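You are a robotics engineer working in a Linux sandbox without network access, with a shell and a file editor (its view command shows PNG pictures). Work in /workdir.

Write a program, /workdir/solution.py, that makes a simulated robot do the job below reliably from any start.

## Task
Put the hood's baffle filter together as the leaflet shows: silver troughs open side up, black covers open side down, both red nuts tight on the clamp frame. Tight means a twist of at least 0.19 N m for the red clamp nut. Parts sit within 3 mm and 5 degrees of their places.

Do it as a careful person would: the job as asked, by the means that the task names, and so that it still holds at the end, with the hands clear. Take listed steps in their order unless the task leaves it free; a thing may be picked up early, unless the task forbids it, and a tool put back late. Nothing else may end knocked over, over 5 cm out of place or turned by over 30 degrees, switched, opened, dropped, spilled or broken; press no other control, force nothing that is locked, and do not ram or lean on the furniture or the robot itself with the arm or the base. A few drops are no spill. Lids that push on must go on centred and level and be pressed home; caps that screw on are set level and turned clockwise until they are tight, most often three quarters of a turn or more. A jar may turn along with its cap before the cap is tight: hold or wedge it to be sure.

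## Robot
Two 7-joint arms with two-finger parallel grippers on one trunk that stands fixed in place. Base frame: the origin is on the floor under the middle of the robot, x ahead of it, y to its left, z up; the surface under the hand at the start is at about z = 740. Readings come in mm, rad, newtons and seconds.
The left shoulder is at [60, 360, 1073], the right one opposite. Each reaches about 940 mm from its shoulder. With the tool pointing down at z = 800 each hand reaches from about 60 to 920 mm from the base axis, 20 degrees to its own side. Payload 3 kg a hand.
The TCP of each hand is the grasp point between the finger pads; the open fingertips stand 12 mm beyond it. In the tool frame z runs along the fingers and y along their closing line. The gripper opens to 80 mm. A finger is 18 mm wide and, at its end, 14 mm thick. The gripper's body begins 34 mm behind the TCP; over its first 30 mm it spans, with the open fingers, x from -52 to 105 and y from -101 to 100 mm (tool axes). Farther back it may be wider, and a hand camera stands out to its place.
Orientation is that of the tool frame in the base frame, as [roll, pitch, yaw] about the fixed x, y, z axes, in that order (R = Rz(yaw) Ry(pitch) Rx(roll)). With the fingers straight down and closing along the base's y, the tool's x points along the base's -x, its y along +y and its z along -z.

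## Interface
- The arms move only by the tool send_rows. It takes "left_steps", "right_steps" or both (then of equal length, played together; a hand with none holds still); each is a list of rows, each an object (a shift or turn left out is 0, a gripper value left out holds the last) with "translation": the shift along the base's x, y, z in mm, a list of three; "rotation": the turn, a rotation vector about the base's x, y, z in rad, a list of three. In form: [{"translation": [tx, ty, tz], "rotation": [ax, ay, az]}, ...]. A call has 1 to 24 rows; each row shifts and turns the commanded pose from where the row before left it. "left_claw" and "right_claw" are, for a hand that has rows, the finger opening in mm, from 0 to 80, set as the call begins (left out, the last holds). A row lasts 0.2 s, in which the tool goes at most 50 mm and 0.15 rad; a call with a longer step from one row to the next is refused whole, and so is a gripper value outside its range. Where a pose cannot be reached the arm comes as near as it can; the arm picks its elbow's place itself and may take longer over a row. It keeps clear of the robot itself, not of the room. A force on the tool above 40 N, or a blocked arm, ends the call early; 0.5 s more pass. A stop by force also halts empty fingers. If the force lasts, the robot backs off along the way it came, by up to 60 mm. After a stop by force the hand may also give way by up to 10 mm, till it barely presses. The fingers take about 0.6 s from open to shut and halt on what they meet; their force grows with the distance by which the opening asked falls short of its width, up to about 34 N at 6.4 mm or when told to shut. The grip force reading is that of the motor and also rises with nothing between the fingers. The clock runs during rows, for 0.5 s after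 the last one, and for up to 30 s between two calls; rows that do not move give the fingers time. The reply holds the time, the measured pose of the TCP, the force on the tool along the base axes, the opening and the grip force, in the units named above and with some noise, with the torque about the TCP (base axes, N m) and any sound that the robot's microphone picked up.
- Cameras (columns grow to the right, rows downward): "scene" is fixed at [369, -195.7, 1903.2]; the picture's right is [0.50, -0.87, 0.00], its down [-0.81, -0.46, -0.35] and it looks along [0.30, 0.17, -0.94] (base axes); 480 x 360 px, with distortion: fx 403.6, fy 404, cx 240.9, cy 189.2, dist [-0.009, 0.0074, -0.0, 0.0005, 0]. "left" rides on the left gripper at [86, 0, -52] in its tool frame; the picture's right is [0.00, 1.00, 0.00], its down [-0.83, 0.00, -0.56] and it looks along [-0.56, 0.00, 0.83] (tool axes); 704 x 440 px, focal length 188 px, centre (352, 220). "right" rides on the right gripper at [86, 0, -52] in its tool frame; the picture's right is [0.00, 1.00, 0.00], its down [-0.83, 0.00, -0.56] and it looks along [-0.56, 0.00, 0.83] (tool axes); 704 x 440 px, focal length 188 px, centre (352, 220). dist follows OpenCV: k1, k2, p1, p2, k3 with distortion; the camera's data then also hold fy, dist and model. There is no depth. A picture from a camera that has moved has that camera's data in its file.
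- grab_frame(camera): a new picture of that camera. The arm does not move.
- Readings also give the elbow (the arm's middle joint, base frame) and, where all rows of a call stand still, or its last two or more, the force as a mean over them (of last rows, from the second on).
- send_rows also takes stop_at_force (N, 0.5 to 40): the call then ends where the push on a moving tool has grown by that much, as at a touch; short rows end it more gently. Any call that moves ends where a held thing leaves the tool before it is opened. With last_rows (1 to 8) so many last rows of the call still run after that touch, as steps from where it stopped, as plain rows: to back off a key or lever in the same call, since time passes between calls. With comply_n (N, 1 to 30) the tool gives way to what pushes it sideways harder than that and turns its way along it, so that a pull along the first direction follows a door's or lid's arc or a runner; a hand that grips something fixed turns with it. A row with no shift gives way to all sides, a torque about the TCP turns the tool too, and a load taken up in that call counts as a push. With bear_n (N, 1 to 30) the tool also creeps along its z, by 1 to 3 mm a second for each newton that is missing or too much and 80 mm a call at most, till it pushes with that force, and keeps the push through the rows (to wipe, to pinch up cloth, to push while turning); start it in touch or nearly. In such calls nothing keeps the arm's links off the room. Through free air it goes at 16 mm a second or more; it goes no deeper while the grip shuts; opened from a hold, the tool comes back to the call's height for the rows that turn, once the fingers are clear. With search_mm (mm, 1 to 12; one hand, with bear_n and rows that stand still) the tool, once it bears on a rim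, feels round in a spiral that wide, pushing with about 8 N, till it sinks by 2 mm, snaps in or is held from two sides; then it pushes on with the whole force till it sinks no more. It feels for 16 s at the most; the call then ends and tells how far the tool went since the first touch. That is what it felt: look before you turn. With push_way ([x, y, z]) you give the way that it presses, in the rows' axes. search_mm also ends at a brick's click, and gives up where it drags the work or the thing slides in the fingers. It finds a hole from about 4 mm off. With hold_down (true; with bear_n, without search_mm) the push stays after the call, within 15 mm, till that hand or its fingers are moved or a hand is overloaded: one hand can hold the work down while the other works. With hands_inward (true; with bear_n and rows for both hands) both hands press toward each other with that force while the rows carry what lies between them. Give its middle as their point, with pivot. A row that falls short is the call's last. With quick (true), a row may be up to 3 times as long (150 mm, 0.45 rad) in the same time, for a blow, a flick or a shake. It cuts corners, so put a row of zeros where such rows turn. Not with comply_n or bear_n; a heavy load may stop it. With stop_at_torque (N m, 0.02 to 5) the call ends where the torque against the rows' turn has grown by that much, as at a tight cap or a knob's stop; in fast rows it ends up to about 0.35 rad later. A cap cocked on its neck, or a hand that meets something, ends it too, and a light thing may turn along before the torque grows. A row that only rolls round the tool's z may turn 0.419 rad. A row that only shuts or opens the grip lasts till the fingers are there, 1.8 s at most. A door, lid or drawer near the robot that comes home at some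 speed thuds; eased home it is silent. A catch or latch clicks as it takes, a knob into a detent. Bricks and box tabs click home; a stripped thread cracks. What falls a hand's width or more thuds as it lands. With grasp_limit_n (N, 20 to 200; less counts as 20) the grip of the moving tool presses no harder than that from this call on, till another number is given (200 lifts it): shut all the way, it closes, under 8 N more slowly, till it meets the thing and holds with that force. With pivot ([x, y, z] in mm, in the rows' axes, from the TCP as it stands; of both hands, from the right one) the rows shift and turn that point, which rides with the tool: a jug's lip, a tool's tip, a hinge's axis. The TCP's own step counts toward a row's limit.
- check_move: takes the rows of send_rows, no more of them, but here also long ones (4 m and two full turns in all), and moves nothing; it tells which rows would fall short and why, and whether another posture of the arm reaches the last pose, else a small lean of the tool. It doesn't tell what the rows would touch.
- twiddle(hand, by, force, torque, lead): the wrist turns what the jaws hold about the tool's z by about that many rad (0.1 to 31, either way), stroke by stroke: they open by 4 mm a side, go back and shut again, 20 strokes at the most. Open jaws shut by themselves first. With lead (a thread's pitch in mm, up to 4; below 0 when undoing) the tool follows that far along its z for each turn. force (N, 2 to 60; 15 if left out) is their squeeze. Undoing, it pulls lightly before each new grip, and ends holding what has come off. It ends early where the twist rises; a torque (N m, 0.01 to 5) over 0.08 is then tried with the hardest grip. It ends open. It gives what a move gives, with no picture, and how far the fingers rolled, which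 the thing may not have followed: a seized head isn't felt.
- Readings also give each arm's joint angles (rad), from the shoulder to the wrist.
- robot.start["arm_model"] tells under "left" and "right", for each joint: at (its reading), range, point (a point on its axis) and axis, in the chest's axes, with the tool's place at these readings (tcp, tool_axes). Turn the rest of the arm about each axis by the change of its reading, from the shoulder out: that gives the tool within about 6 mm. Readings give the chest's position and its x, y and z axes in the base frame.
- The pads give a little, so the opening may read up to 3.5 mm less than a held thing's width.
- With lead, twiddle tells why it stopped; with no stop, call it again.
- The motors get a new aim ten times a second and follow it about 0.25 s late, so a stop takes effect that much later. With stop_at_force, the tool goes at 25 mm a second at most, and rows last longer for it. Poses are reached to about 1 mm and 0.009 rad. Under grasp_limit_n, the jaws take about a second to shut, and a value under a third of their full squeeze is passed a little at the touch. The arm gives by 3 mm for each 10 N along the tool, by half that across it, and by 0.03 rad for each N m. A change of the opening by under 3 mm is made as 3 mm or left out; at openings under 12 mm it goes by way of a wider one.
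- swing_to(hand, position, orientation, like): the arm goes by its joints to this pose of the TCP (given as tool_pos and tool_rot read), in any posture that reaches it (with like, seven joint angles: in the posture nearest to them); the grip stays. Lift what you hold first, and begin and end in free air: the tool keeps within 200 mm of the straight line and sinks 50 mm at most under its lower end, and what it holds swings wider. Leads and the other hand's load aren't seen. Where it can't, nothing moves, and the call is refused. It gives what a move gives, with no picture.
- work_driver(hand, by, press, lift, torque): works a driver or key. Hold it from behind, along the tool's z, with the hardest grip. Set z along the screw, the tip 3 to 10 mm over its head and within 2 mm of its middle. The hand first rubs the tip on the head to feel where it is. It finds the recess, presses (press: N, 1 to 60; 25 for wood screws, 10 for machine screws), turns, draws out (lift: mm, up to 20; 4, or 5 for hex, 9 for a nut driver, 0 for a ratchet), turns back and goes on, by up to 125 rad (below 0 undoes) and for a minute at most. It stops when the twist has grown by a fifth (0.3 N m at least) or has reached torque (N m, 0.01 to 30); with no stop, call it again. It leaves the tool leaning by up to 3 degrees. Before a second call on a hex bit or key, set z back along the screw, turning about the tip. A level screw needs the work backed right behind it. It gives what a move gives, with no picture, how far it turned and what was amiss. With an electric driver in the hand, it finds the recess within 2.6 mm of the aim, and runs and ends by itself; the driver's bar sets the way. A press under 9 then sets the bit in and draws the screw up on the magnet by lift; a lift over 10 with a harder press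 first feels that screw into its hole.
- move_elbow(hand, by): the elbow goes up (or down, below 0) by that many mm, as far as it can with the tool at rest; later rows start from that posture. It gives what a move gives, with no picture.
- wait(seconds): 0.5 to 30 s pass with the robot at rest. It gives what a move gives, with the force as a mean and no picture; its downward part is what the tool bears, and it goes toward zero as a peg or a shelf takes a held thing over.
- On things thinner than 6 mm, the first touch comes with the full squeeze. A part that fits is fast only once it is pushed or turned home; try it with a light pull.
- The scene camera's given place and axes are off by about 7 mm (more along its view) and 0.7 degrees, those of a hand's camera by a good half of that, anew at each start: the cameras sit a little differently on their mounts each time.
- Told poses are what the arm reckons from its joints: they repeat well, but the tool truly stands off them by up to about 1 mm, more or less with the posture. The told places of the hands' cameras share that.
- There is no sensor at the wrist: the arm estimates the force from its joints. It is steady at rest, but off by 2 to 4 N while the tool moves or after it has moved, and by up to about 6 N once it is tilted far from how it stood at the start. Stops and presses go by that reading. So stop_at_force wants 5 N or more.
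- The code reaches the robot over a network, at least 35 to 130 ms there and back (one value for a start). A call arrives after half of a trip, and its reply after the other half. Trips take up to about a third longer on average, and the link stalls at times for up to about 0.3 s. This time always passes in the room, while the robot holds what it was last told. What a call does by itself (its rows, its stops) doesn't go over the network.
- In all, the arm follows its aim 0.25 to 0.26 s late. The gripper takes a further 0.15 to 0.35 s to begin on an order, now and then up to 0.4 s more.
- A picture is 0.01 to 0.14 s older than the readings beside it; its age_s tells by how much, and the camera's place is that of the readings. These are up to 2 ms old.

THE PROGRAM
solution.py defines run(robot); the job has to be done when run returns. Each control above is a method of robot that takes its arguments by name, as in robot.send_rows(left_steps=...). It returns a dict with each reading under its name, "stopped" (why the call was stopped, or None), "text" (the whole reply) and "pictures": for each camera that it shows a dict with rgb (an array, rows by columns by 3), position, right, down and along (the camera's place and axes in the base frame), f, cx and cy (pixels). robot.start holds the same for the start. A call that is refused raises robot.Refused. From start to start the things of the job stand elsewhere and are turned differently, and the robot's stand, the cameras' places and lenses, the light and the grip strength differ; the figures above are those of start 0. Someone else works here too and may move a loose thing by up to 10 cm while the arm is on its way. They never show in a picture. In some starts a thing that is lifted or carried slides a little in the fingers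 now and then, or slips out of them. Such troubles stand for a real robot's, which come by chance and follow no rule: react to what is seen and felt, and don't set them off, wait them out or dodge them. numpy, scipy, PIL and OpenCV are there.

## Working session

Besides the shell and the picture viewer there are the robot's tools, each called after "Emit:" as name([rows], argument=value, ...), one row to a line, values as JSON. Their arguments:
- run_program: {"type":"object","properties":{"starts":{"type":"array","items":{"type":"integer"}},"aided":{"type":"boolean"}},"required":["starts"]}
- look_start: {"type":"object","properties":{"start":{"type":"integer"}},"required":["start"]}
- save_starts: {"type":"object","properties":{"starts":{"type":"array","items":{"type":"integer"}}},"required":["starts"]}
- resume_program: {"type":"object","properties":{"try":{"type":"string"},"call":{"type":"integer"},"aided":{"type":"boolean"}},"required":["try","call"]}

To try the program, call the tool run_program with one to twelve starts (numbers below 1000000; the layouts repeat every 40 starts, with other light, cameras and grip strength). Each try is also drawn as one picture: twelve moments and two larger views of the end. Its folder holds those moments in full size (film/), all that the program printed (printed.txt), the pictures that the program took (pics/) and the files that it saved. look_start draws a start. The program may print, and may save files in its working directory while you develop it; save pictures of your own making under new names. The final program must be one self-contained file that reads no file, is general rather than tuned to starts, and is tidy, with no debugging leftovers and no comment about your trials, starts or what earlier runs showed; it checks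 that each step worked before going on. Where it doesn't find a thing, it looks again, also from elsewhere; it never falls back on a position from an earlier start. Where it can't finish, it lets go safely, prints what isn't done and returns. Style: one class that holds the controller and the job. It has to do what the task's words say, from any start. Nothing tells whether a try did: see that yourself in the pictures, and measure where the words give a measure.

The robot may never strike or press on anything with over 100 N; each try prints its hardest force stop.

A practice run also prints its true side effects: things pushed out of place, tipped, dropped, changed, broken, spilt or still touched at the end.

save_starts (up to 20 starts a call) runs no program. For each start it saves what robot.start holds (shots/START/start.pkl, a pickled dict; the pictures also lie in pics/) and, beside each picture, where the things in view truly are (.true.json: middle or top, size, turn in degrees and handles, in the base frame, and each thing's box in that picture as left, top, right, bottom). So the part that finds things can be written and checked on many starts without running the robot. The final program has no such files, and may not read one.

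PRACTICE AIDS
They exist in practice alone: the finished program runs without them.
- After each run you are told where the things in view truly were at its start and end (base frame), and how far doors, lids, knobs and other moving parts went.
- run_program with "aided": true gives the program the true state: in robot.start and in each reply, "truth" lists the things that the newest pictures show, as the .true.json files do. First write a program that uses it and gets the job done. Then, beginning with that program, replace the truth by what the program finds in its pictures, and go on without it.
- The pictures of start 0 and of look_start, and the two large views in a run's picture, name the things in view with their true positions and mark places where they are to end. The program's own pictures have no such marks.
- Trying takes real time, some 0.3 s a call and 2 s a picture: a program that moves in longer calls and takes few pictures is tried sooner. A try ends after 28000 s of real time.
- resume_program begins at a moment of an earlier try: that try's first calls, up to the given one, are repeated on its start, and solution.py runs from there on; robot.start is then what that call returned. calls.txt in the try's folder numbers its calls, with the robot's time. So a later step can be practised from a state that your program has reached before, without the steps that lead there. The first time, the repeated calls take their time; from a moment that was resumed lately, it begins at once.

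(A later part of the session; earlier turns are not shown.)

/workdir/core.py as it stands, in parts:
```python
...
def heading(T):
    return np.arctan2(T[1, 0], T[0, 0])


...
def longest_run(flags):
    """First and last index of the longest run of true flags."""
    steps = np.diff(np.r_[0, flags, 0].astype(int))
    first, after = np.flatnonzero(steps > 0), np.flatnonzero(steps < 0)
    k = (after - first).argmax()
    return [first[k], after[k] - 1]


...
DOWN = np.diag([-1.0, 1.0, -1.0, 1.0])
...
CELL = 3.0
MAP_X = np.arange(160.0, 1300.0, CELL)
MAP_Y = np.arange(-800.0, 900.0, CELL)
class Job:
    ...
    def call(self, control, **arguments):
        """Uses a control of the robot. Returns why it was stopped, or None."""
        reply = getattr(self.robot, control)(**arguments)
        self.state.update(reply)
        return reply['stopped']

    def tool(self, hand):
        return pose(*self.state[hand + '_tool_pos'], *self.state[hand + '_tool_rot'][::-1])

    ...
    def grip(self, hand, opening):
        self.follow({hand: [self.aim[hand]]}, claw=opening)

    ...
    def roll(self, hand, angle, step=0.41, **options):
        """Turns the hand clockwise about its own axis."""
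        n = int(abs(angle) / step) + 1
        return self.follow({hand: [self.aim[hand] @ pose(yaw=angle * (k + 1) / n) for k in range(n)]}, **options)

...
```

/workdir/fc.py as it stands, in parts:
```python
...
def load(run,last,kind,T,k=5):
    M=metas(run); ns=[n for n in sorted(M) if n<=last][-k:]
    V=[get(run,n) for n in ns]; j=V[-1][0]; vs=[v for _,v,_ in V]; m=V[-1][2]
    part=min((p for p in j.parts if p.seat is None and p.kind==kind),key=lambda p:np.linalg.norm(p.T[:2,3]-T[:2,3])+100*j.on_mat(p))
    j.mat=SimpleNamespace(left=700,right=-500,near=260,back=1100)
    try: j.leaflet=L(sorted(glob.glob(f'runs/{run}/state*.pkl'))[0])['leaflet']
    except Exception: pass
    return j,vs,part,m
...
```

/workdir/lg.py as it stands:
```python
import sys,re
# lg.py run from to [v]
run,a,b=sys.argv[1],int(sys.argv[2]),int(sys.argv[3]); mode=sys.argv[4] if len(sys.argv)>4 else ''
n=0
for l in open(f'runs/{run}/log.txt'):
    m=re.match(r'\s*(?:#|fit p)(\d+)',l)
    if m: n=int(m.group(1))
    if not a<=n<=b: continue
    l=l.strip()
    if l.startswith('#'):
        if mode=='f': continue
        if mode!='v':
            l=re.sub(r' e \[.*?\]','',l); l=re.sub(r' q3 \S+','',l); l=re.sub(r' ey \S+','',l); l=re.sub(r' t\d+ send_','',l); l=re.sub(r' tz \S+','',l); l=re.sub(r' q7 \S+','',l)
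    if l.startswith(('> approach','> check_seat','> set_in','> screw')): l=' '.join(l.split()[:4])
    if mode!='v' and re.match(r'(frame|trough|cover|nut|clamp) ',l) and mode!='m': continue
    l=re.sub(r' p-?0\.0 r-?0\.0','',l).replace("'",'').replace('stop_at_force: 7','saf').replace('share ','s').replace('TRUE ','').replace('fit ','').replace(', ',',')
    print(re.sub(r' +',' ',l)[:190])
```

```bash
cd /workdir; cat > x1.py <<'E'

def run(robot):
    j=Job(robot); h='right'
    tz=lambda: j.state[h+'_wrist_torque'][2]
    def tr():
        T=j.tool(h); j.call('grab_frame',camera=h)
        return [(t['name'][-4:],t['centre'][:2],t['yaw']) for t in j.state['truth'] if t['name'] in('filter frame',) or ('nut' in t['name'] and np.linalg.norm(T[:2,3]-t['centre'][:2])<20)]
    home=j.tool(h); print(tr())
    for claw,ths in ((37,(.1,.15,.2,.3)),(0,(.2,.3,.4,.5,.65,.8))):
      for th in ths:
        R=[]
        for i in range(4):
            j.grip(h,claw); y=heading(j.tool(h)@DOWN)
            st=j.roll(h,2.0,step=.2,stop_at_torque=th); d=(y-heading(j.tool(h)@DOWN))%(2*np.pi); b=tz()
            j.grip(h,37); c=tz()
            j.roll(h,-d); R.append('%s%.2f(%.2f)'%('S' if st else '-',d,b-c))
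        print(claw,th,*R,tr() if claw==0 else '')
    o=j.call('twiddle',hand=h,by=6,force=60,torque=.6,lead=.8); print(o,j.state['fingers rolled'],j.state['strokes'],tr())
E
cat core.py x1.py > solution.py
```

```text
(no output)
```

Emit:
resume_program(try="026_start25", call=501, aided=true)

```text
start 25: the program ran to its end; ended at 1016 s after 169 calls; force stops 0; side effects: none; picture: runs/029_start25/film.png
truly, at the start (base frame, mm): filter frame middle [631.0, -11.0, 760.0], turned 7.0 degrees; silver trough middle [561.0, 174.0, 747.0], turned -95.0 degrees; silver trough middle [689.0, 489.0, 747.0], turned -39.0 degrees; silver trough middle [704.0, 208.0, 747.0], turned -1.0 degrees; silver trough middle [784.0, 207.0, 747.0], turned -15.0 degrees; black cover middle [809.0, 355.0, 747.0], turned 79.0 degrees; black cover middle [508.0, 366.0, 747.0], turned -74.0 degrees; black cover middle [415.0, -402.0, 747.0], turned 144.0 degrees; clamp frame middle [734.0, -294.0, 756.0], turned -90.0 degrees; red clamp nut middle [609.0, -510.0, 747.0], turned -122.0 degrees; red clamp nut middle [577.0, -334.0, 747.0], turned -158.0 degrees; baffle filter leaflet middle [948.0, -19.0, 873.0], turned -90.0 degrees
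truly, at the end (base frame, mm): filter frame middle [633.0, -10.0, 760.0], turned 5.0 degrees; silver trough middle [714.0, -2.0, 751.0], turned -175.0 degrees; silver trough middle [606.0, -12.0, 751.0], turned -175.0 degrees; silver trough middle [660.0, -7.0, 751.0], turned 5.0 degrees; silver trough middle [553.0, -17.0, 751.0], turned -175.0 degrees; black cover middle [687.0, -5.0, 758.0], turned 5.0 degrees; black cover middle [580.0, -15.0, 758.0], turned -175.0 degrees; black cover middle [633.0, -10.0, 758.0], turned -175.0 degrees; clamp frame middle [634.0, -11.0, 781.0], turned -175.0 degrees; red clamp nut middle [522.0, -20.0, 776.0], turned -119.0 degrees; red clamp nut middle [743.0, 0.0, 776.0], turned 178.0 degrees; baffle filter leaflet middle [948.0, -19.0, 873.0], turned -90.0 degrees
[('rame', [633.0, -9.0], 8.0), (' nut', [523.0, -24.0], -104.0)]
37 0.1 -2.00(-0.02) S0.19(0.08) -2.00(0.01) S0.20(0.04) 
37 0.15 -2.00(0.08) S0.14(0.04) -2.00(-0.01) -2.00(0.01) 
37 0.2 -2.01(-0.03) -2.00(0.00) -2.00(0.02) -2.01(0.01) 
37 0.3 -2.01(0.01) -2.00(0.01) -2.01(0.02) -2.01(-0.05) 
0 0.2 S0.24(0.04) S0.04(-0.11) S0.11(-0.02) S0.05(-0.06) [('rame', [632.0, -8.0], 7.0), (' nut', [522.0, -22.0], -96.0)]
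0 0.3 S0.17(0.12) S0.16(-0.04) S0.78(0.02) -2.00(0.16) [('rame', [632.0, -9.0], 7.0), (' nut', [522.0, -22.0], -106.0)]
0 0.4 -1.99(0.15) S0.26(0.02) -1.99(0.19) S0.68(-0.28) [('rame', [632.0, -8.0], 7.0), (' nut', [522.0, -21.0], -109.0)]
0 0.5 -1.99(0.21) S0.33(-0.02) -2.00(0.27) -2.00(0.18) [('rame', [632.0, -9.0], 6.0), (' nut', [522.0, -21.0], -112.0)]
0 0.65 -1.99(0.31) -1.99(0.26) -1.99(0.26) -2.00(0.12) [('rame', [633.0, -9.0], 6.0), (' nut', [522.0, -21.0], -114.0)]
0 0.8 -1.99(0.20) -2.00(0.17) -2.00(0.30) -1.99(0.12) [('rame', [633.0, -9.0], 6.0), (' nut', [523.0, -21.0], -117.0)]
None 6.004 3 [('rame', [633.0, -10.0], 5.0), (' nut', [522.0, -20.0], -119.0)]
```

```bash
cd /workdir; python lg.py 026_start0 468 476 m | cut -c1-200; cat > x1.py <<'E'

def run(robot):
    j=Job(robot); h='right'
    if j.tool('left')[2,3]<900: h='left'
    tz=lambda: j.state[h+'_wrist_torque'][2]
    def tr():
        T=j.tool(h); j.call('grab_frame',camera=h)
        L=[t['yaw'] for t in j.state['truth'] if t['name'] in('filter frame',) or ('nut' in t['name'] and np.linalg.norm(T[:2,3]-t['centre'][:2])<20)]
        return int((L[1]-L[0]+180)%360-180),int(L[0])
    j.grip(h,37); j.roll(h,1.5); j.grip(h,0)
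    print(tr(),j.state[h+'_grip_force'])
    for c in range(5):
        j.roll(h,-1.2,step=.2); R=[]; Y=[tr()]
        for i in range(14):
            j.roll(h,.1,step=.2); R.append(tz())
            if c<2 or i==13: Y.append(tr())
        print(*['%.2f'%r for r in R]); print(*['%d/%d'%y for y in Y])
        j.grip(h,37); print('open',tz()); j.roll(h,-.2); j.grip(h,0)
E
cat core.py x1.py > solution.py
```

```text
p468 nut (679.0 -77.7 768.2|y-95.5) s0.85 d[ 0. 0.3 -0.3] yaw -28.5 tilt 0
#469 r2 (679.4 -77.3 784.4|y-143.4 p0.5 r-0.7) o 37.1 F [-1.5,-0.3,0.5]
#470 r3 (678.8 -78.2 786.4|y-143.7 p0.0 r-0.1) o 37.1 F [-1.3,0.6,0.5]
#471 r3 (678.4 -77.3 785.2|y-143.5 p0.1 r-0.1) o 37.1 F [-1.4,1.7,1.0]
#472 r1 (678.5 -77.6 785.3|y-143.5 p0.0 r-0.1) o 24.6 F [-0.9,1.0,1.4] {right_claw: 0}
> tighten right
#473 r24 (678.5 -77.5 785.3|y-143.9 p0.1 r-0.1) o 24.6 F [-1.0,-0.3,0.5] {stop_at_torque: 0.2}
>> stopped in row 2 (right hand): the torque grew by the amount asked; the commanded pose is now the measured one
#474 r6 (678.5 -77.3 785.3|y-177.6 p0.0 r-0.1) o 24.7 F [-1.5,-2.1,1.2]
#475 r1 (678.4 -77.3 785.3|y-178.3 p0.0 r-0.1) o 36.7 F [-0.8,-0.4,0.4] {right_claw: 37}
p476 nut (678.7 -77.8 768.0|y-95.5) s0.87 d[-0.3 -0.8 -0.5] yaw -27.5 tilt 0
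```

Emit:
resume_program(try="026_start0", call=472, aided=true)

```text
start 0: the program ran to its end; ended at 853 s after 130 calls; force stops 0; side effects: baffle knob is still touched; picture: runs/030_start0/film.png
truly, at the start (base frame, mm): filter frame middle [686.0, 39.0, 760.0], turned 84.0 degrees; silver trough middle [508.0, 270.0, 747.0], turned 36.0 degrees; silver trough middle [485.0, 55.0, 747.0], turned 36.0 degrees; silver trough middle [660.0, 270.0, 747.0], turned 22.0 degrees; silver trough middle [790.0, 275.0, 747.0], turned 1.0 degrees; black cover middle [753.0, 438.0, 747.0], turned -87.0 degrees; black cover middle [777.0, 518.0, 747.0], turned 78.0 degrees; black cover middle [438.0, -274.0, 747.0], turned 150.0 degrees; clamp frame middle [734.0, -244.0, 756.0], turned -90.0 degrees; red clamp nut middle [541.0, -271.0, 747.0], turned -146.0 degrees; red clamp nut middle [715.0, -474.0, 747.0], turned 133.0 degrees
truly, at the end (base frame, mm): filter frame middle [688.0, 34.0, 760.0], turned 85.0 degrees; silver trough middle [686.0, 7.0, 751.0], turned 86.0 degrees; silver trough middle [694.0, 114.0, 751.0], turned 86.0 degrees; silver trough middle [690.0, 60.0, 751.0], turned 86.0 degrees; silver trough middle [681.0, -47.0, 751.0], turned 85.0 degrees; black cover middle [692.0, 87.0, 758.0], turned -94.0 degrees; black cover middle [688.0, 34.0, 758.0], turned 86.0 degrees; black cover middle [684.0, -21.0, 758.0], turned -95.0 degrees; clamp frame middle [688.0, 33.0, 781.0], turned -95.0 degrees; red clamp nut middle [697.0, 144.0, 776.0], turned -170.0 degrees; red clamp nut middle [679.0, -77.0, 776.0], turned 113.0 degrees; baffle filter leaflet middle [950.0, 36.0, 873.0], turned -90.0 degrees
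(27, 86) 33.8
0.06 0.16 0.00 0.07 0.14 0.12 0.08 0.21 0.28 0.21 0.40 0.31 0.37 0.43
96/86 90/86 84/86 79/86 73/86 67/86 62/86 56/86 51/86 46/86 41/86 37/86 32/86 28/86 27/86
open 0.11
0.00 0.05 0.12 0.09 0.08 0.19 0.21 0.19 0.26 0.39 0.25 0.43 0.56 0.46
96/86 90/86 84/86 78/86 73/86 67/86 62/86 56/86 51/86 46/86 42/86 37/86 32/86 28/86 27/86
open 0.06
0.05 -0.01 0.10 0.02 0.18 0.12 0.19 0.23 0.36 0.33 0.39 0.41 0.54 0.41
96/86 28/85
open 0.15
0.05 0.01 0.09 0.13 -0.01 0.16 0.14 0.11 0.29 0.27 0.51 0.33 0.57 0.41
97/85 28/85
open 0.02
0.00 0.04 0.09 -0.01 0.10 0.10 0.25 0.16 0.27 0.31 0.32 0.53 0.60 0.38
96/85 28/85
open 0.0
```

```bash
cd /workdir; python - <<'E'
import pickle
M=pickle.load(open('runs/026_start19/meta.pkl','rb'))
for m in M:
    if 330<m['n']<440: print(m['n'],[(t['name'][-4:],t['centre'],t['yaw']) for t in m['truth'] if t['name'] in('filter frame','red clamp nut')])
E
grep -h "grip_force" -r shots/*/start.pkl 2>/dev/null | head -1; python lg.py 026_start19 358 397 m | cut -c1-150 | grep -E "r(24|6|13|1[0-9]) |>>"
```

```text
337 [('rame', [656.0, 36.0, 760.0], -85.0), (' nut', [666.0, -75.0, 781.0], 90.0), (' nut', [344.0, -205.0, 747.0], -128.0)]
343 [('rame', [657.0, 33.0, 760.0], -85.0), (' nut', [667.0, -77.0, 780.0], 157.0), (' nut', [344.0, -205.0, 747.0], -128.0)]
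351 [('rame', [657.0, 30.0, 760.0], -85.0), (' nut', [667.0, -81.0, 779.0], -133.0), (' nut', [344.0, -205.0, 747.0], -128.0)]
359 [('rame', [657.0, 27.0, 760.0], -85.0), (' nut', [668.0, -84.0, 778.0], -70.0), (' nut', [344.0, -205.0, 747.0], -128.0)]
368 [('rame', [658.0, 24.0, 760.0], -85.0), (' nut', [668.0, -87.0, 778.0], 138.0), (' nut', [344.0, -205.0, 747.0], -128.0)]
374 [('rame', [657.0, 24.0, 760.0], -85.0), (' nut', [667.0, -87.0, 777.0], -156.0), (' nut', [344.0, -205.0, 747.0], -128.0)]
382 [('rame', [658.0, 21.0, 760.0], -85.0), (' nut', [667.0, -90.0, 776.0], -89.0), (' nut', [344.0, -205.0, 747.0], -128.0)]
391 [('rame', [658.0, 19.0, 760.0], -85.0), (' nut', [668.0, -92.0, 776.0], 107.0), (' nut', [344.0, -205.0, 747.0], -128.0)]
397 [('rame', [658.0, 19.0, 760.0], -85.0), (' nut', [668.0, -92.0, 776.0], 106.0), (' nut', [344.0, -205.0, 747.0], -128.0)]
402 [('rame', [658.0, 19.0, 760.0], -85.0), (' nut', [668.0, -92.0, 776.0], 106.0), (' nut', [344.0, -205.0, 747.0], -128.0)]
404 [('rame', [658.0, 19.0, 760.0], -85.0), (' nut', [668.0, -92.0, 776.0], 106.0), (' nut', [344.0, -205.0, 747.0], -128.0)]
409 [('rame', [658.0, 19.0, 760.0], -85.0), (' nut', [668.0, -92.0, 776.0], 106.0), (' nut', [343.0, -205.0, 816.0], -128.0)]
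411 [('rame', [658.0, 19.0, 760.0], -85.0), (' nut', [668.0, -92.0, 776.0], 106.0), (' nut', [624.0, 125.0, 817.0], -100.0)]
421 [('rame', [658.0, 19.0, 760.0], -85.0), (' nut', [668.0, -92.0, 776.0], 106.0), (' nut', [645.0, 147.0, 794.0], -100.0)]
423 [('rame', [658.0, 19.0, 760.0], -85.0), (' nut', [668.0, -92.0, 776.0], 106.0), (' nut', [646.0, 147.0, 794.0], -101.0)]
428 [('rame', [631.0, 36.0, 760.0], -84.0), (' nut', [643.0, -74.0, 776.0], 108.0), (' nut', [640.0, 190.0, 757.0], -113.0)]
433 [('rame', [630.0, 37.0, 760.0], -83.0), (' nut', [642.0, -73.0, 776.0], 108.0), (' nut', [638.0, 210.0, 747.0], -112.0)]
435 [('rame', [630.0, 37.0, 760.0], -83.0), (' nut', [642.0, -73.0, 776.0], 108.0), (' nut', [638.0, 210.0, 747.0], -112.0)]
437 [('rame', [630.0, 37.0, 760.0], -83.0), (' nut', [642.0, -73.0, 776.0], 108.0), (' nut', [638.0, 210.0, 747.0], -112.0)]
#360 r13 (668.0 -82.1 785.9|y-153.6 p-0.1 r0.1) o 36.8 F [1.3,-0.2,-1.8]
#364 r24 (668.8 -86.0 784.4|y88.3 p-0.4 r-0.5) o 25.2 F [-1.1,2.4,0.2] {stop_at_torque: 0.2}
>> stopped in row 11 (right hand): the torque grew by the amount asked; the commanded pose is now the measured one
#365 r6 (669.2 -86.1 784.2|y53.9 p-0.6 r-0.2) o 25.2 F [0.1,1.6,-1.3]
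#372 r13 (668.0 -86.9 784.4|y-86.3 p-0.3 r0.0) o 24.8 F [0.0,-3.0,0.5]
#375 r13 (667.5 -85.6 786.1|y-153.1 p0.0 r0.3) o 36.8 F [1.7,1.0,-0.6]
#379 r24 (668.2 -90.3 784.5|y-64.1 p0.1 r0.1) o 25.2 F [1.8,-4.3,-2.0] {stop_at_torque: 0.2}
#383 r13 (668.4 -89.3 785.4|y-154.2 p-0.2 r-0.1) o 37.2 F [1.8,0.7,-0.6]
#387 r24 (668.0 -91.6 785.0|y41.3 p-0.1 r0.2) o 24.8 F [0.0,1.9,1.0] {stop_at_torque: 0.2}
>> stopped in row 16 (right hand): the torque grew by the amount asked; the commanded pose is now the measured one
#388 r6 (667.8 -91.4 785.0|y7.5 p0.2 r0.2) o 24.8 F [1.1,2.8,-0.9]
#394 r24 (667.9 -91.4 784.7|y178.5 p0.0 r-0.4) o 24.8 F [3.8,0.1,0.3] {stop_at_torque: 0.2}
>> stopped in row 4 (right hand): the torque grew by the amount asked; the commanded pose is now the measured one
#395 r6 (668.1 -90.9 784.6|y144.3 p-0.3 r-0.3) o 25.2 F [3.9,2.2,0.7]
```

```bash
cd /workdir; python - <<'E'
import glob,cv2,numpy as np
from core import *
n=0;bad=0
for f in sorted(glob.glob('runs/02[0-6]*/map*.png')):
    m=cv2.imread(f)[::-1,::-1]
    seen=~((m[...,0]==0)&(m[...,1]==127)&(m[...,2]==0))
    bare=(m[...,0]<128)&seen
    a=bare[(MAP_X > 330) & (MAP_X < 1000)].mean(0) > 0.25; b=bare[:, (MAP_Y > -450) & (MAP_Y < 500)].mean(1) > 0.25
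    A=[*MAP_Y[longest_run(a)],*MAP_X[longest_run(b)]]; B=[*MAP_Y[a][[0,-1]],*MAP_X[b][[0,-1]]]
    n+=1
    if A!=B: bad+=1; print(f,np.array(A,int),np.array(B,int)) if bad<25 else 0
print(n,bad)
E
python - <<'E'
import pickle,glob,numpy as np
for d in sorted(glob.glob('/workdir/runs/026*')):
    M=pickle.load(open(d+'/meta.pkl','rb')); P=[]
    for m in M:
        T=m['truth'] or []
        fr=[t for t in T if t['name']=='filter frame']; k=sum(t['name']=='red clamp nut' and 775<t['centre'][2]<784 for t in T)
        if fr and k: P.append((k,*fr[0]['centre'][:2],fr[0]['yaw']))
    P=np.array(P)
    if len(P): print(d[-11:],[ (P[P[:,0]==k][-1]-P[P[:,0]==k][0])[1:].tolist() for k in (1,2) if (P[:,0]==k).any()])
E
```

```text
runs/021_start0/map0038.png [-560  625  217 1075] [-800  625  217 1075]
runs/021_start0/map0990.png [-560  628  217 1075] [-800  628  217 1075]
runs/021_start0/map1105.png [-560  625  217 1075] [-800  625  217 1075]
runs/021_start0/map1115.png [-557  628  217 1075] [-800  628  217 1075]
runs/021_start0/map1220.png [-560  625  217 1075] [-800  625  217 1075]
runs/021_start0/map1237.png [-560  628  217 1075] [-800  628  217 1075]
runs/021_start0/map1340.png [-560  625  217 1075] [-800  625  217 1075]
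runs/021_start0/map1440.png [-560  625  217 1075] [-800  625  217 1075]
runs/021_start0/map1463.png [-560  625  217 1075] [-800  625  217 1075]
runs/021_start0/map1473.png [-560  625  217 1075] [-800  625  217 1075]
runs/021_start10/map0010.png [-647  577  205 1072] [-800  577  205 1072]
runs/021_start10/map0038.png [-632  580  217 1075] [-800  580  217 1075]
runs/021_start10/map0069.png [-611  580  217 1075] [-800  580  217 1075]
runs/021_start10/map0156.png [-638  580  220 1075] [-800  580  220 1075]
runs/021_start10/map0217.png [-638  580  217 1075] [-800  580  217 1075]
runs/021_start10/map0308.png [-11 577 268 700] [-20 577 268 841]
runs/022_start0/map0038.png [-560  625  217 1075] [-800  625  217 1075]
runs/022_start10/map0042.png [-608  580  220 1075] [-800  580  220 1075]
runs/022_start2/map0012.png [-512  673  259 1117] [-800  673  259 1117]
runs/022_start2/map0040.png [-509  679  250 1123] [-797  679  250 1123]
runs/022_start2/map0058.png [-509  679  265 1123] [-776  679  250 1123]
runs/022_start2/map0164.png [-509  679  250 1123] [-800  679  250 1123]
runs/022_start26/map0011.png [-458  727  220 1072] [-743  727  220 1072]
runs/022_start26/map0038.png [-461  727  217 1075] [-755  727  217 1075]
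147 123
/026_start0 [[0.0, 1.0, 0.0], [2.0, -6.0, 2.0]]
026_start10 [[2.0, -2.0, -2.0], [1.0, -1.0, 0.0]]
026_start15 [[-6.0, -3.0, -1.0], [-3.0, 0.0, -1.0]]
026_start19 [[-1.0, 21.0, -8.0]]
/026_start2 [[0.0, -4.0, -3.0], [4.0, -3.0, 1.0]]
026_start22 [[-11.0, 0.0, 2.0], [2.0, 1.0, 0.0]]
026_start23 [[5.0, -2.0, -2.0], [6.0, -2.0, 1.0]]
026_start24 [[-3.0, 0.0, 1.0], [1.0, -7.0, 1.0]]
026_start25 [[1.0, 2.0, 1.0], [0.0, 0.0, -1.0]]
026_start28 [[2.0, -3.0, -2.0], [2.0, -4.0, 1.0]]
/026_start3 [[0.0, -1.0, -1.0], [-2.0, 0.0, 0.0]]
```

```bash
cd /workdir; python - <<'E'
import glob,cv2,numpy as np
from core import *
n=0;bad=0
for f in sorted(glob.glob('runs/0[12]*/map*.png')):
    m=cv2.imread(f)[::-1,::-1]
    seen=~((m[...,0]==0)&(m[...,1]==127)&(m[...,2]==0))
    bare=(m[...,0]<128)&seen
    a=bare[(MAP_X > 330) & (MAP_X < 1000)].mean(0) > 0.25; b=bare[:, (MAP_Y > -450) & (MAP_Y < 500)].mean(1) > 0.25
    A=[*MAP_Y[longest_run(a)],*MAP_X[longest_run(b)]]
    _,lab=cv2.connectedComponents(cv2.morphologyEx(bare.astype(np.uint8),cv2.MORPH_OPEN,np.ones((3,3))))
    bare=lab==np.bincount(lab[lab>0]).argmax()
    a=bare[(MAP_X > 330) & (MAP_X < 1000)].mean(0) > 0.25; b=bare[:, (MAP_Y > -450) & (MAP_Y < 500)].mean(1) > 0.25
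    B=[*MAP_Y[a][[0,-1]],*MAP_X[b][[0,-1]]]
    n+=1
    if abs(np.array(A)-B).max()>3: bad+=1; print(f,np.array(A,int),np.array(B,int)) if bad<25 else 0
print(n,bad)
E
python lg.py 026_start27 0 900 m | grep -n "^mat\|mat \[" 
```

```text
runs/021_start0/map0038.png [-560  625  217 1075] [-800  625  217 1075]
runs/021_start0/map0990.png [-560  628  217 1075] [-800  628  217 1075]
runs/021_start0/map1105.png [-560  625  217 1075] [-800  625  217 1075]
runs/021_start0/map1115.png [-557  628  217 1075] [-800  625  217 1075]
runs/021_start0/map1220.png [-560  625  217 1075] [-800  625  217 1075]
runs/021_start0/map1237.png [-560  628  217 1075] [-800  628  217 1075]
runs/021_start0/map1340.png [-560  625  217 1075] [-800  625  217 1075]
runs/021_start0/map1440.png [-560  625  217 1075] [-800  625  217 1075]
runs/021_start0/map1463.png [-560  625  217 1075] [-800  625  217 1075]
runs/021_start0/map1473.png [-560  625  217 1075] [-800  625  217 1075]
runs/021_start10/map0010.png [-647  577  205 1072] [-797  577  208 1072]
runs/021_start10/map0038.png [-632  580  217 1075] [-797  580  220 1075]
runs/021_start10/map0069.png [-611  580  217 1075] [-800  580  220 1075]
runs/021_start10/map0156.png [-638  580  220 1075] [-797  580  220 1075]
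runs/021_start10/map0217.png [-638  580  217 1075] [-632  580  220 1075]
runs/021_start10/map0308.png [-11 577 268 700] [ 19 577 268 841]
runs/022_start0/map0038.png [-560  625  217 1075] [-800  625  217 1075]
runs/022_start10/map0042.png [-608  580  220 1075] [-800  577  220 1075]
runs/022_start2/map0040.png [-509  679  250 1123] [-509  679  265 1123]
runs/022_start2/map0164.png [-509  679  250 1123] [-509  679  265 1123]
runs/022_start26/map0197.png [-461  727  220 1075] [-719  727  220 1075]
runs/022_start3/map0011.png [-458  718  250 1120] [-458  718  256 1120]
runs/022_start3/map0062.png [-461  727  247 1126] [-461  727  253 1123]
runs/023_start1/map0038.png [-557  625  220 1075] [-779  625  220 1075]
147 98
13:mat [673,-512,220,1075] leaflet (958.0 76.0 740.0|y3.0)
53:mat [676,-509,220,1075] leaflet (958.0 73.0 740.0|y3.0)
211:mat [676,49,220,1075] leaflet (952.0 184.0 740.0|y8.0)
256:mat [676,49,220,1075] leaflet (952.0 184.0 740.0|y8.0)
```

```bash
cd /workdir; python - <<'E'
import glob,cv2,numpy as np
F=['runs/021_start0/map0990.png',*sorted(glob.glob('runs/026_start27/map*.png'))[1:3],'runs/021_start10/map0308.png']
I=[cv2.imread(f)[...,0] for f in F]; print(F)
cv2.imwrite('v/a.png',np.vstack([np.hstack(I[:2]),np.hstack(I[2:])]))
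E
```

```text
['runs/021_start0/map0990.png', 'runs/026_start27/map0039.png', 'runs/026_start27/map0158.png', 'runs/021_start10/map0308.png']
```

View /workdir/v/a.png

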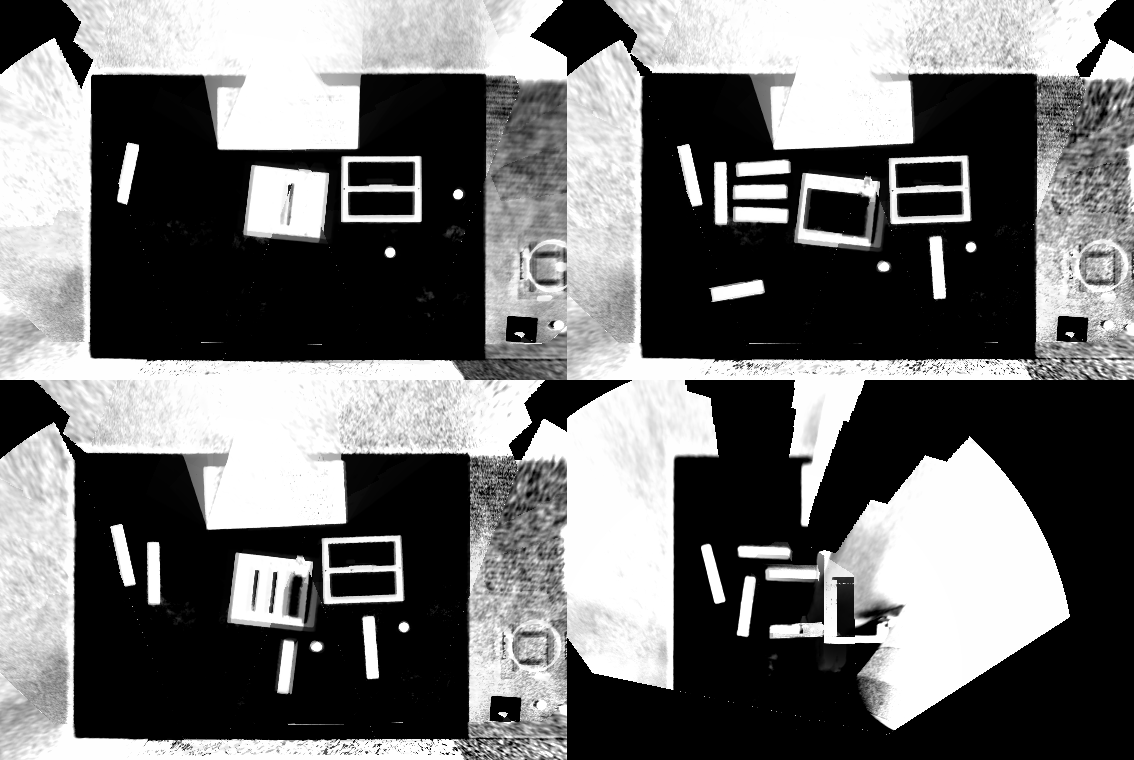

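```bash
cd /workdir; python - <<'E'
import glob,cv2,numpy as np
from core import *
n=0;bad=0
for f in sorted(glob.glob('runs/0[12]*/map*.png')):
    m=cv2.imread(f)[::-1,::-1]
    seen=~((m[...,0]==0)&(m[...,1]==127)&(m[...,2]==0))
    bare=(m[...,0]<128)&seen
    a=bare[(MAP_X > 330) & (MAP_X < 1000)].mean(0) > 0.25; b=bare[:, (MAP_Y > -450) & (MAP_Y < 500)].mean(1) > 0.25
    A=[*MAP_Y[longest_run(a)],*MAP_X[longest_run(b)]]
    bare=(m[...,0]<50)&seen
    _,lab=cv2.connectedComponents(cv2.morphologyEx(bare.astype(np.uint8),cv2.MORPH_OPEN,np.ones((5,5))))
    bare=lab==np.bincount(lab[lab>0]).argmax()
    a=bare[(MAP_X > 330) & (MAP_X < 1000)].mean(0) > 0.25; b=bare[:, (MAP_Y > -450) & (MAP_Y < 500)].mean(1) > 0.25
    B=[*MAP_Y[a][[0,-1]],*MAP_X[b][[0,-1]]]
    n+=1
    if abs(np.array(A)-B)[[0,1,3]].max()>3 or abs(A[2]-B[2])>20: bad+=1; print(f,np.array(A,int),np.array(B,int)) if bad<35 else 0
print(n,bad)
E
```

```text
runs/021_start0/map0010.png [-800  625  211 1078] [-551  625  214  964]
runs/021_start10/map0010.png [-647  577  205 1072] [-602  577  217 1066]
runs/021_start10/map0038.png [-632  580  217 1075] [-605  580  220 1072]
runs/021_start10/map0069.png [-611  580  217 1075] [-602  577  220 1072]
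runs/021_start10/map0085.png [-800  580  220 1075] [-605  577  220 1072]
runs/021_start10/map0156.png [-638  580  220 1075] [-605  577  220 1072]
runs/021_start10/map0217.png [-638  580  217 1075] [-605  577  220 1072]
runs/021_start10/map0308.png [-11 577 268 700] [ 28 577 268 841]
runs/022_start0/map0011.png [-800  625  211 1078] [-551  625  211  964]
runs/022_start10/map0011.png [-800  577  205 1072] [-602  577  217 1066]
runs/022_start10/map0042.png [-608  580  220 1075] [-602  577  220 1072]
runs/022_start26/map0011.png [-458  727  220 1072] [-455  724  229 1066]
runs/022_start3/map0011.png [-458  718  250 1120] [-458  715  271 1117]
runs/022_start3/map0062.png [-461  727  247 1126] [-458  724  268 1123]
runs/023_start17/map0011.png [-800  574  220 1069] [-605  574  229 1063]
runs/023_start17/map0042.png [-800  580  220 1072] [-605  580  220 1072]
runs/023_start20/map0010.png [-557  625  256 1123] [-554  622  271 1117]
runs/023_start20/map0038.png [-557  628  265 1126] [-554  628  268 1120]
runs/023_start5/map0012.png [-800  535  247 1126] [-656  535  268 1123]
runs/023_start5/map0043.png [-659  532  250 1126] [-653  529  274 1123]
runs/023_start5/map0096.png [-800  532  250 1123] [-653  532  274 1120]
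runs/023_start7/map0011.png [-632  580  205 1072] [-599  580  208 1072]
runs/023_start7/map0038.png [-800  580  220 1075] [-608  577  220 1072]
runs/023_start9/map0011.png [-638  586  214 1081] [-605  583  214 1078]
runs/023_start9/map0039.png [-800  580  220 1078] [-602  577  223 1075]
runs/023_start9/map0256.png [-647  580  220 1078] [-605  577  223 1075]
runs/023_start9/map0359.png [-800  580  220 1078] [-605  577  223 1075]
runs/024_start11/map0011.png [-608  580  220 1081] [-605  577  223 1075]
runs/024_start12/map0011.png [-641  577  214 1072] [-599  577  217 1069]
runs/024_start12/map0043.png [-800  580  220 1075] [-608  577  220 1075]
runs/024_start13/map0011.png [-800  619  259 1120] [-563  619  271 1117]
runs/024_start13/map0207.png [-563  628  253 1126] [-557  625  268 1123]
runs/024_start6/map0011.png [-635  583  223 1078] [-605  580  229 1075]
runs/024_start6/map0038.png [-641  580  220 1078] [-605  580  223 1075]
147 67
```

```bash
cd /workdir; python - <<'E'
import glob,cv2,numpy as np
from core import *
n=0;R=[]
for f in sorted(glob.glob('runs/0[12]*/map*.png')):
    m=cv2.imread(f)[::-1,::-1]
    seen=~((m[...,0]==0)&(m[...,1]==127)&(m[...,2]==0))
    bare=(m[...,0]<77)&seen
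    _,lab=cv2.connectedComponents(cv2.morphologyEx(bare.astype(np.uint8),cv2.MORPH_OPEN,np.ones((5,5))))
    bare=lab==np.bincount(lab[lab>0]).argmax()
    a=bare.sum(0)*CELL > 150; b=bare.sum(1)*CELL > 150
    B=[*MAP_Y[a][[0,-1]],*MAP_X[b][[0,-1]]]
    R.append((B[1]-B[0],B[3]-B[2]))
    if abs(R[-1][0]-1183)>8 or abs(R[-1][1]-855)>10: print(f,np.array(B,int))
print(np.percentile(R,[0,5,50,95,100],axis=0))
m=cv2.imread('runs/021_start0/map0010.png'); cv2.imwrite('v/a.png',m[...,0])
E
```

```text
runs/021_start10/map0308.png [   1  577  253 1066]
runs/022_start3/map0011.png [-458  715  265 1120]
runs/023_start5/map0012.png [-659  538  265 1126]
runs/023_start9/map0011.png [-611  589  214 1084]
runs/025_start16/map0011.png [-464  730  271 1123]
runs/026_start19/map0011.png [-557  622  205 1084]
runs/026_start22/map0011.png [-461  730  265 1132]
runs/026_start23/map0011.png [-668  523  256 1135]
runs/026_start25/map0011.png [-614  568  211 1081]
runs/026_start28/map0011.png [-548  616  226 1063]
[[ 576.  813.]
 [1179.  852.]
 [1185.  858.]
 [1191.  864.]
 [1200.  879.]]
```

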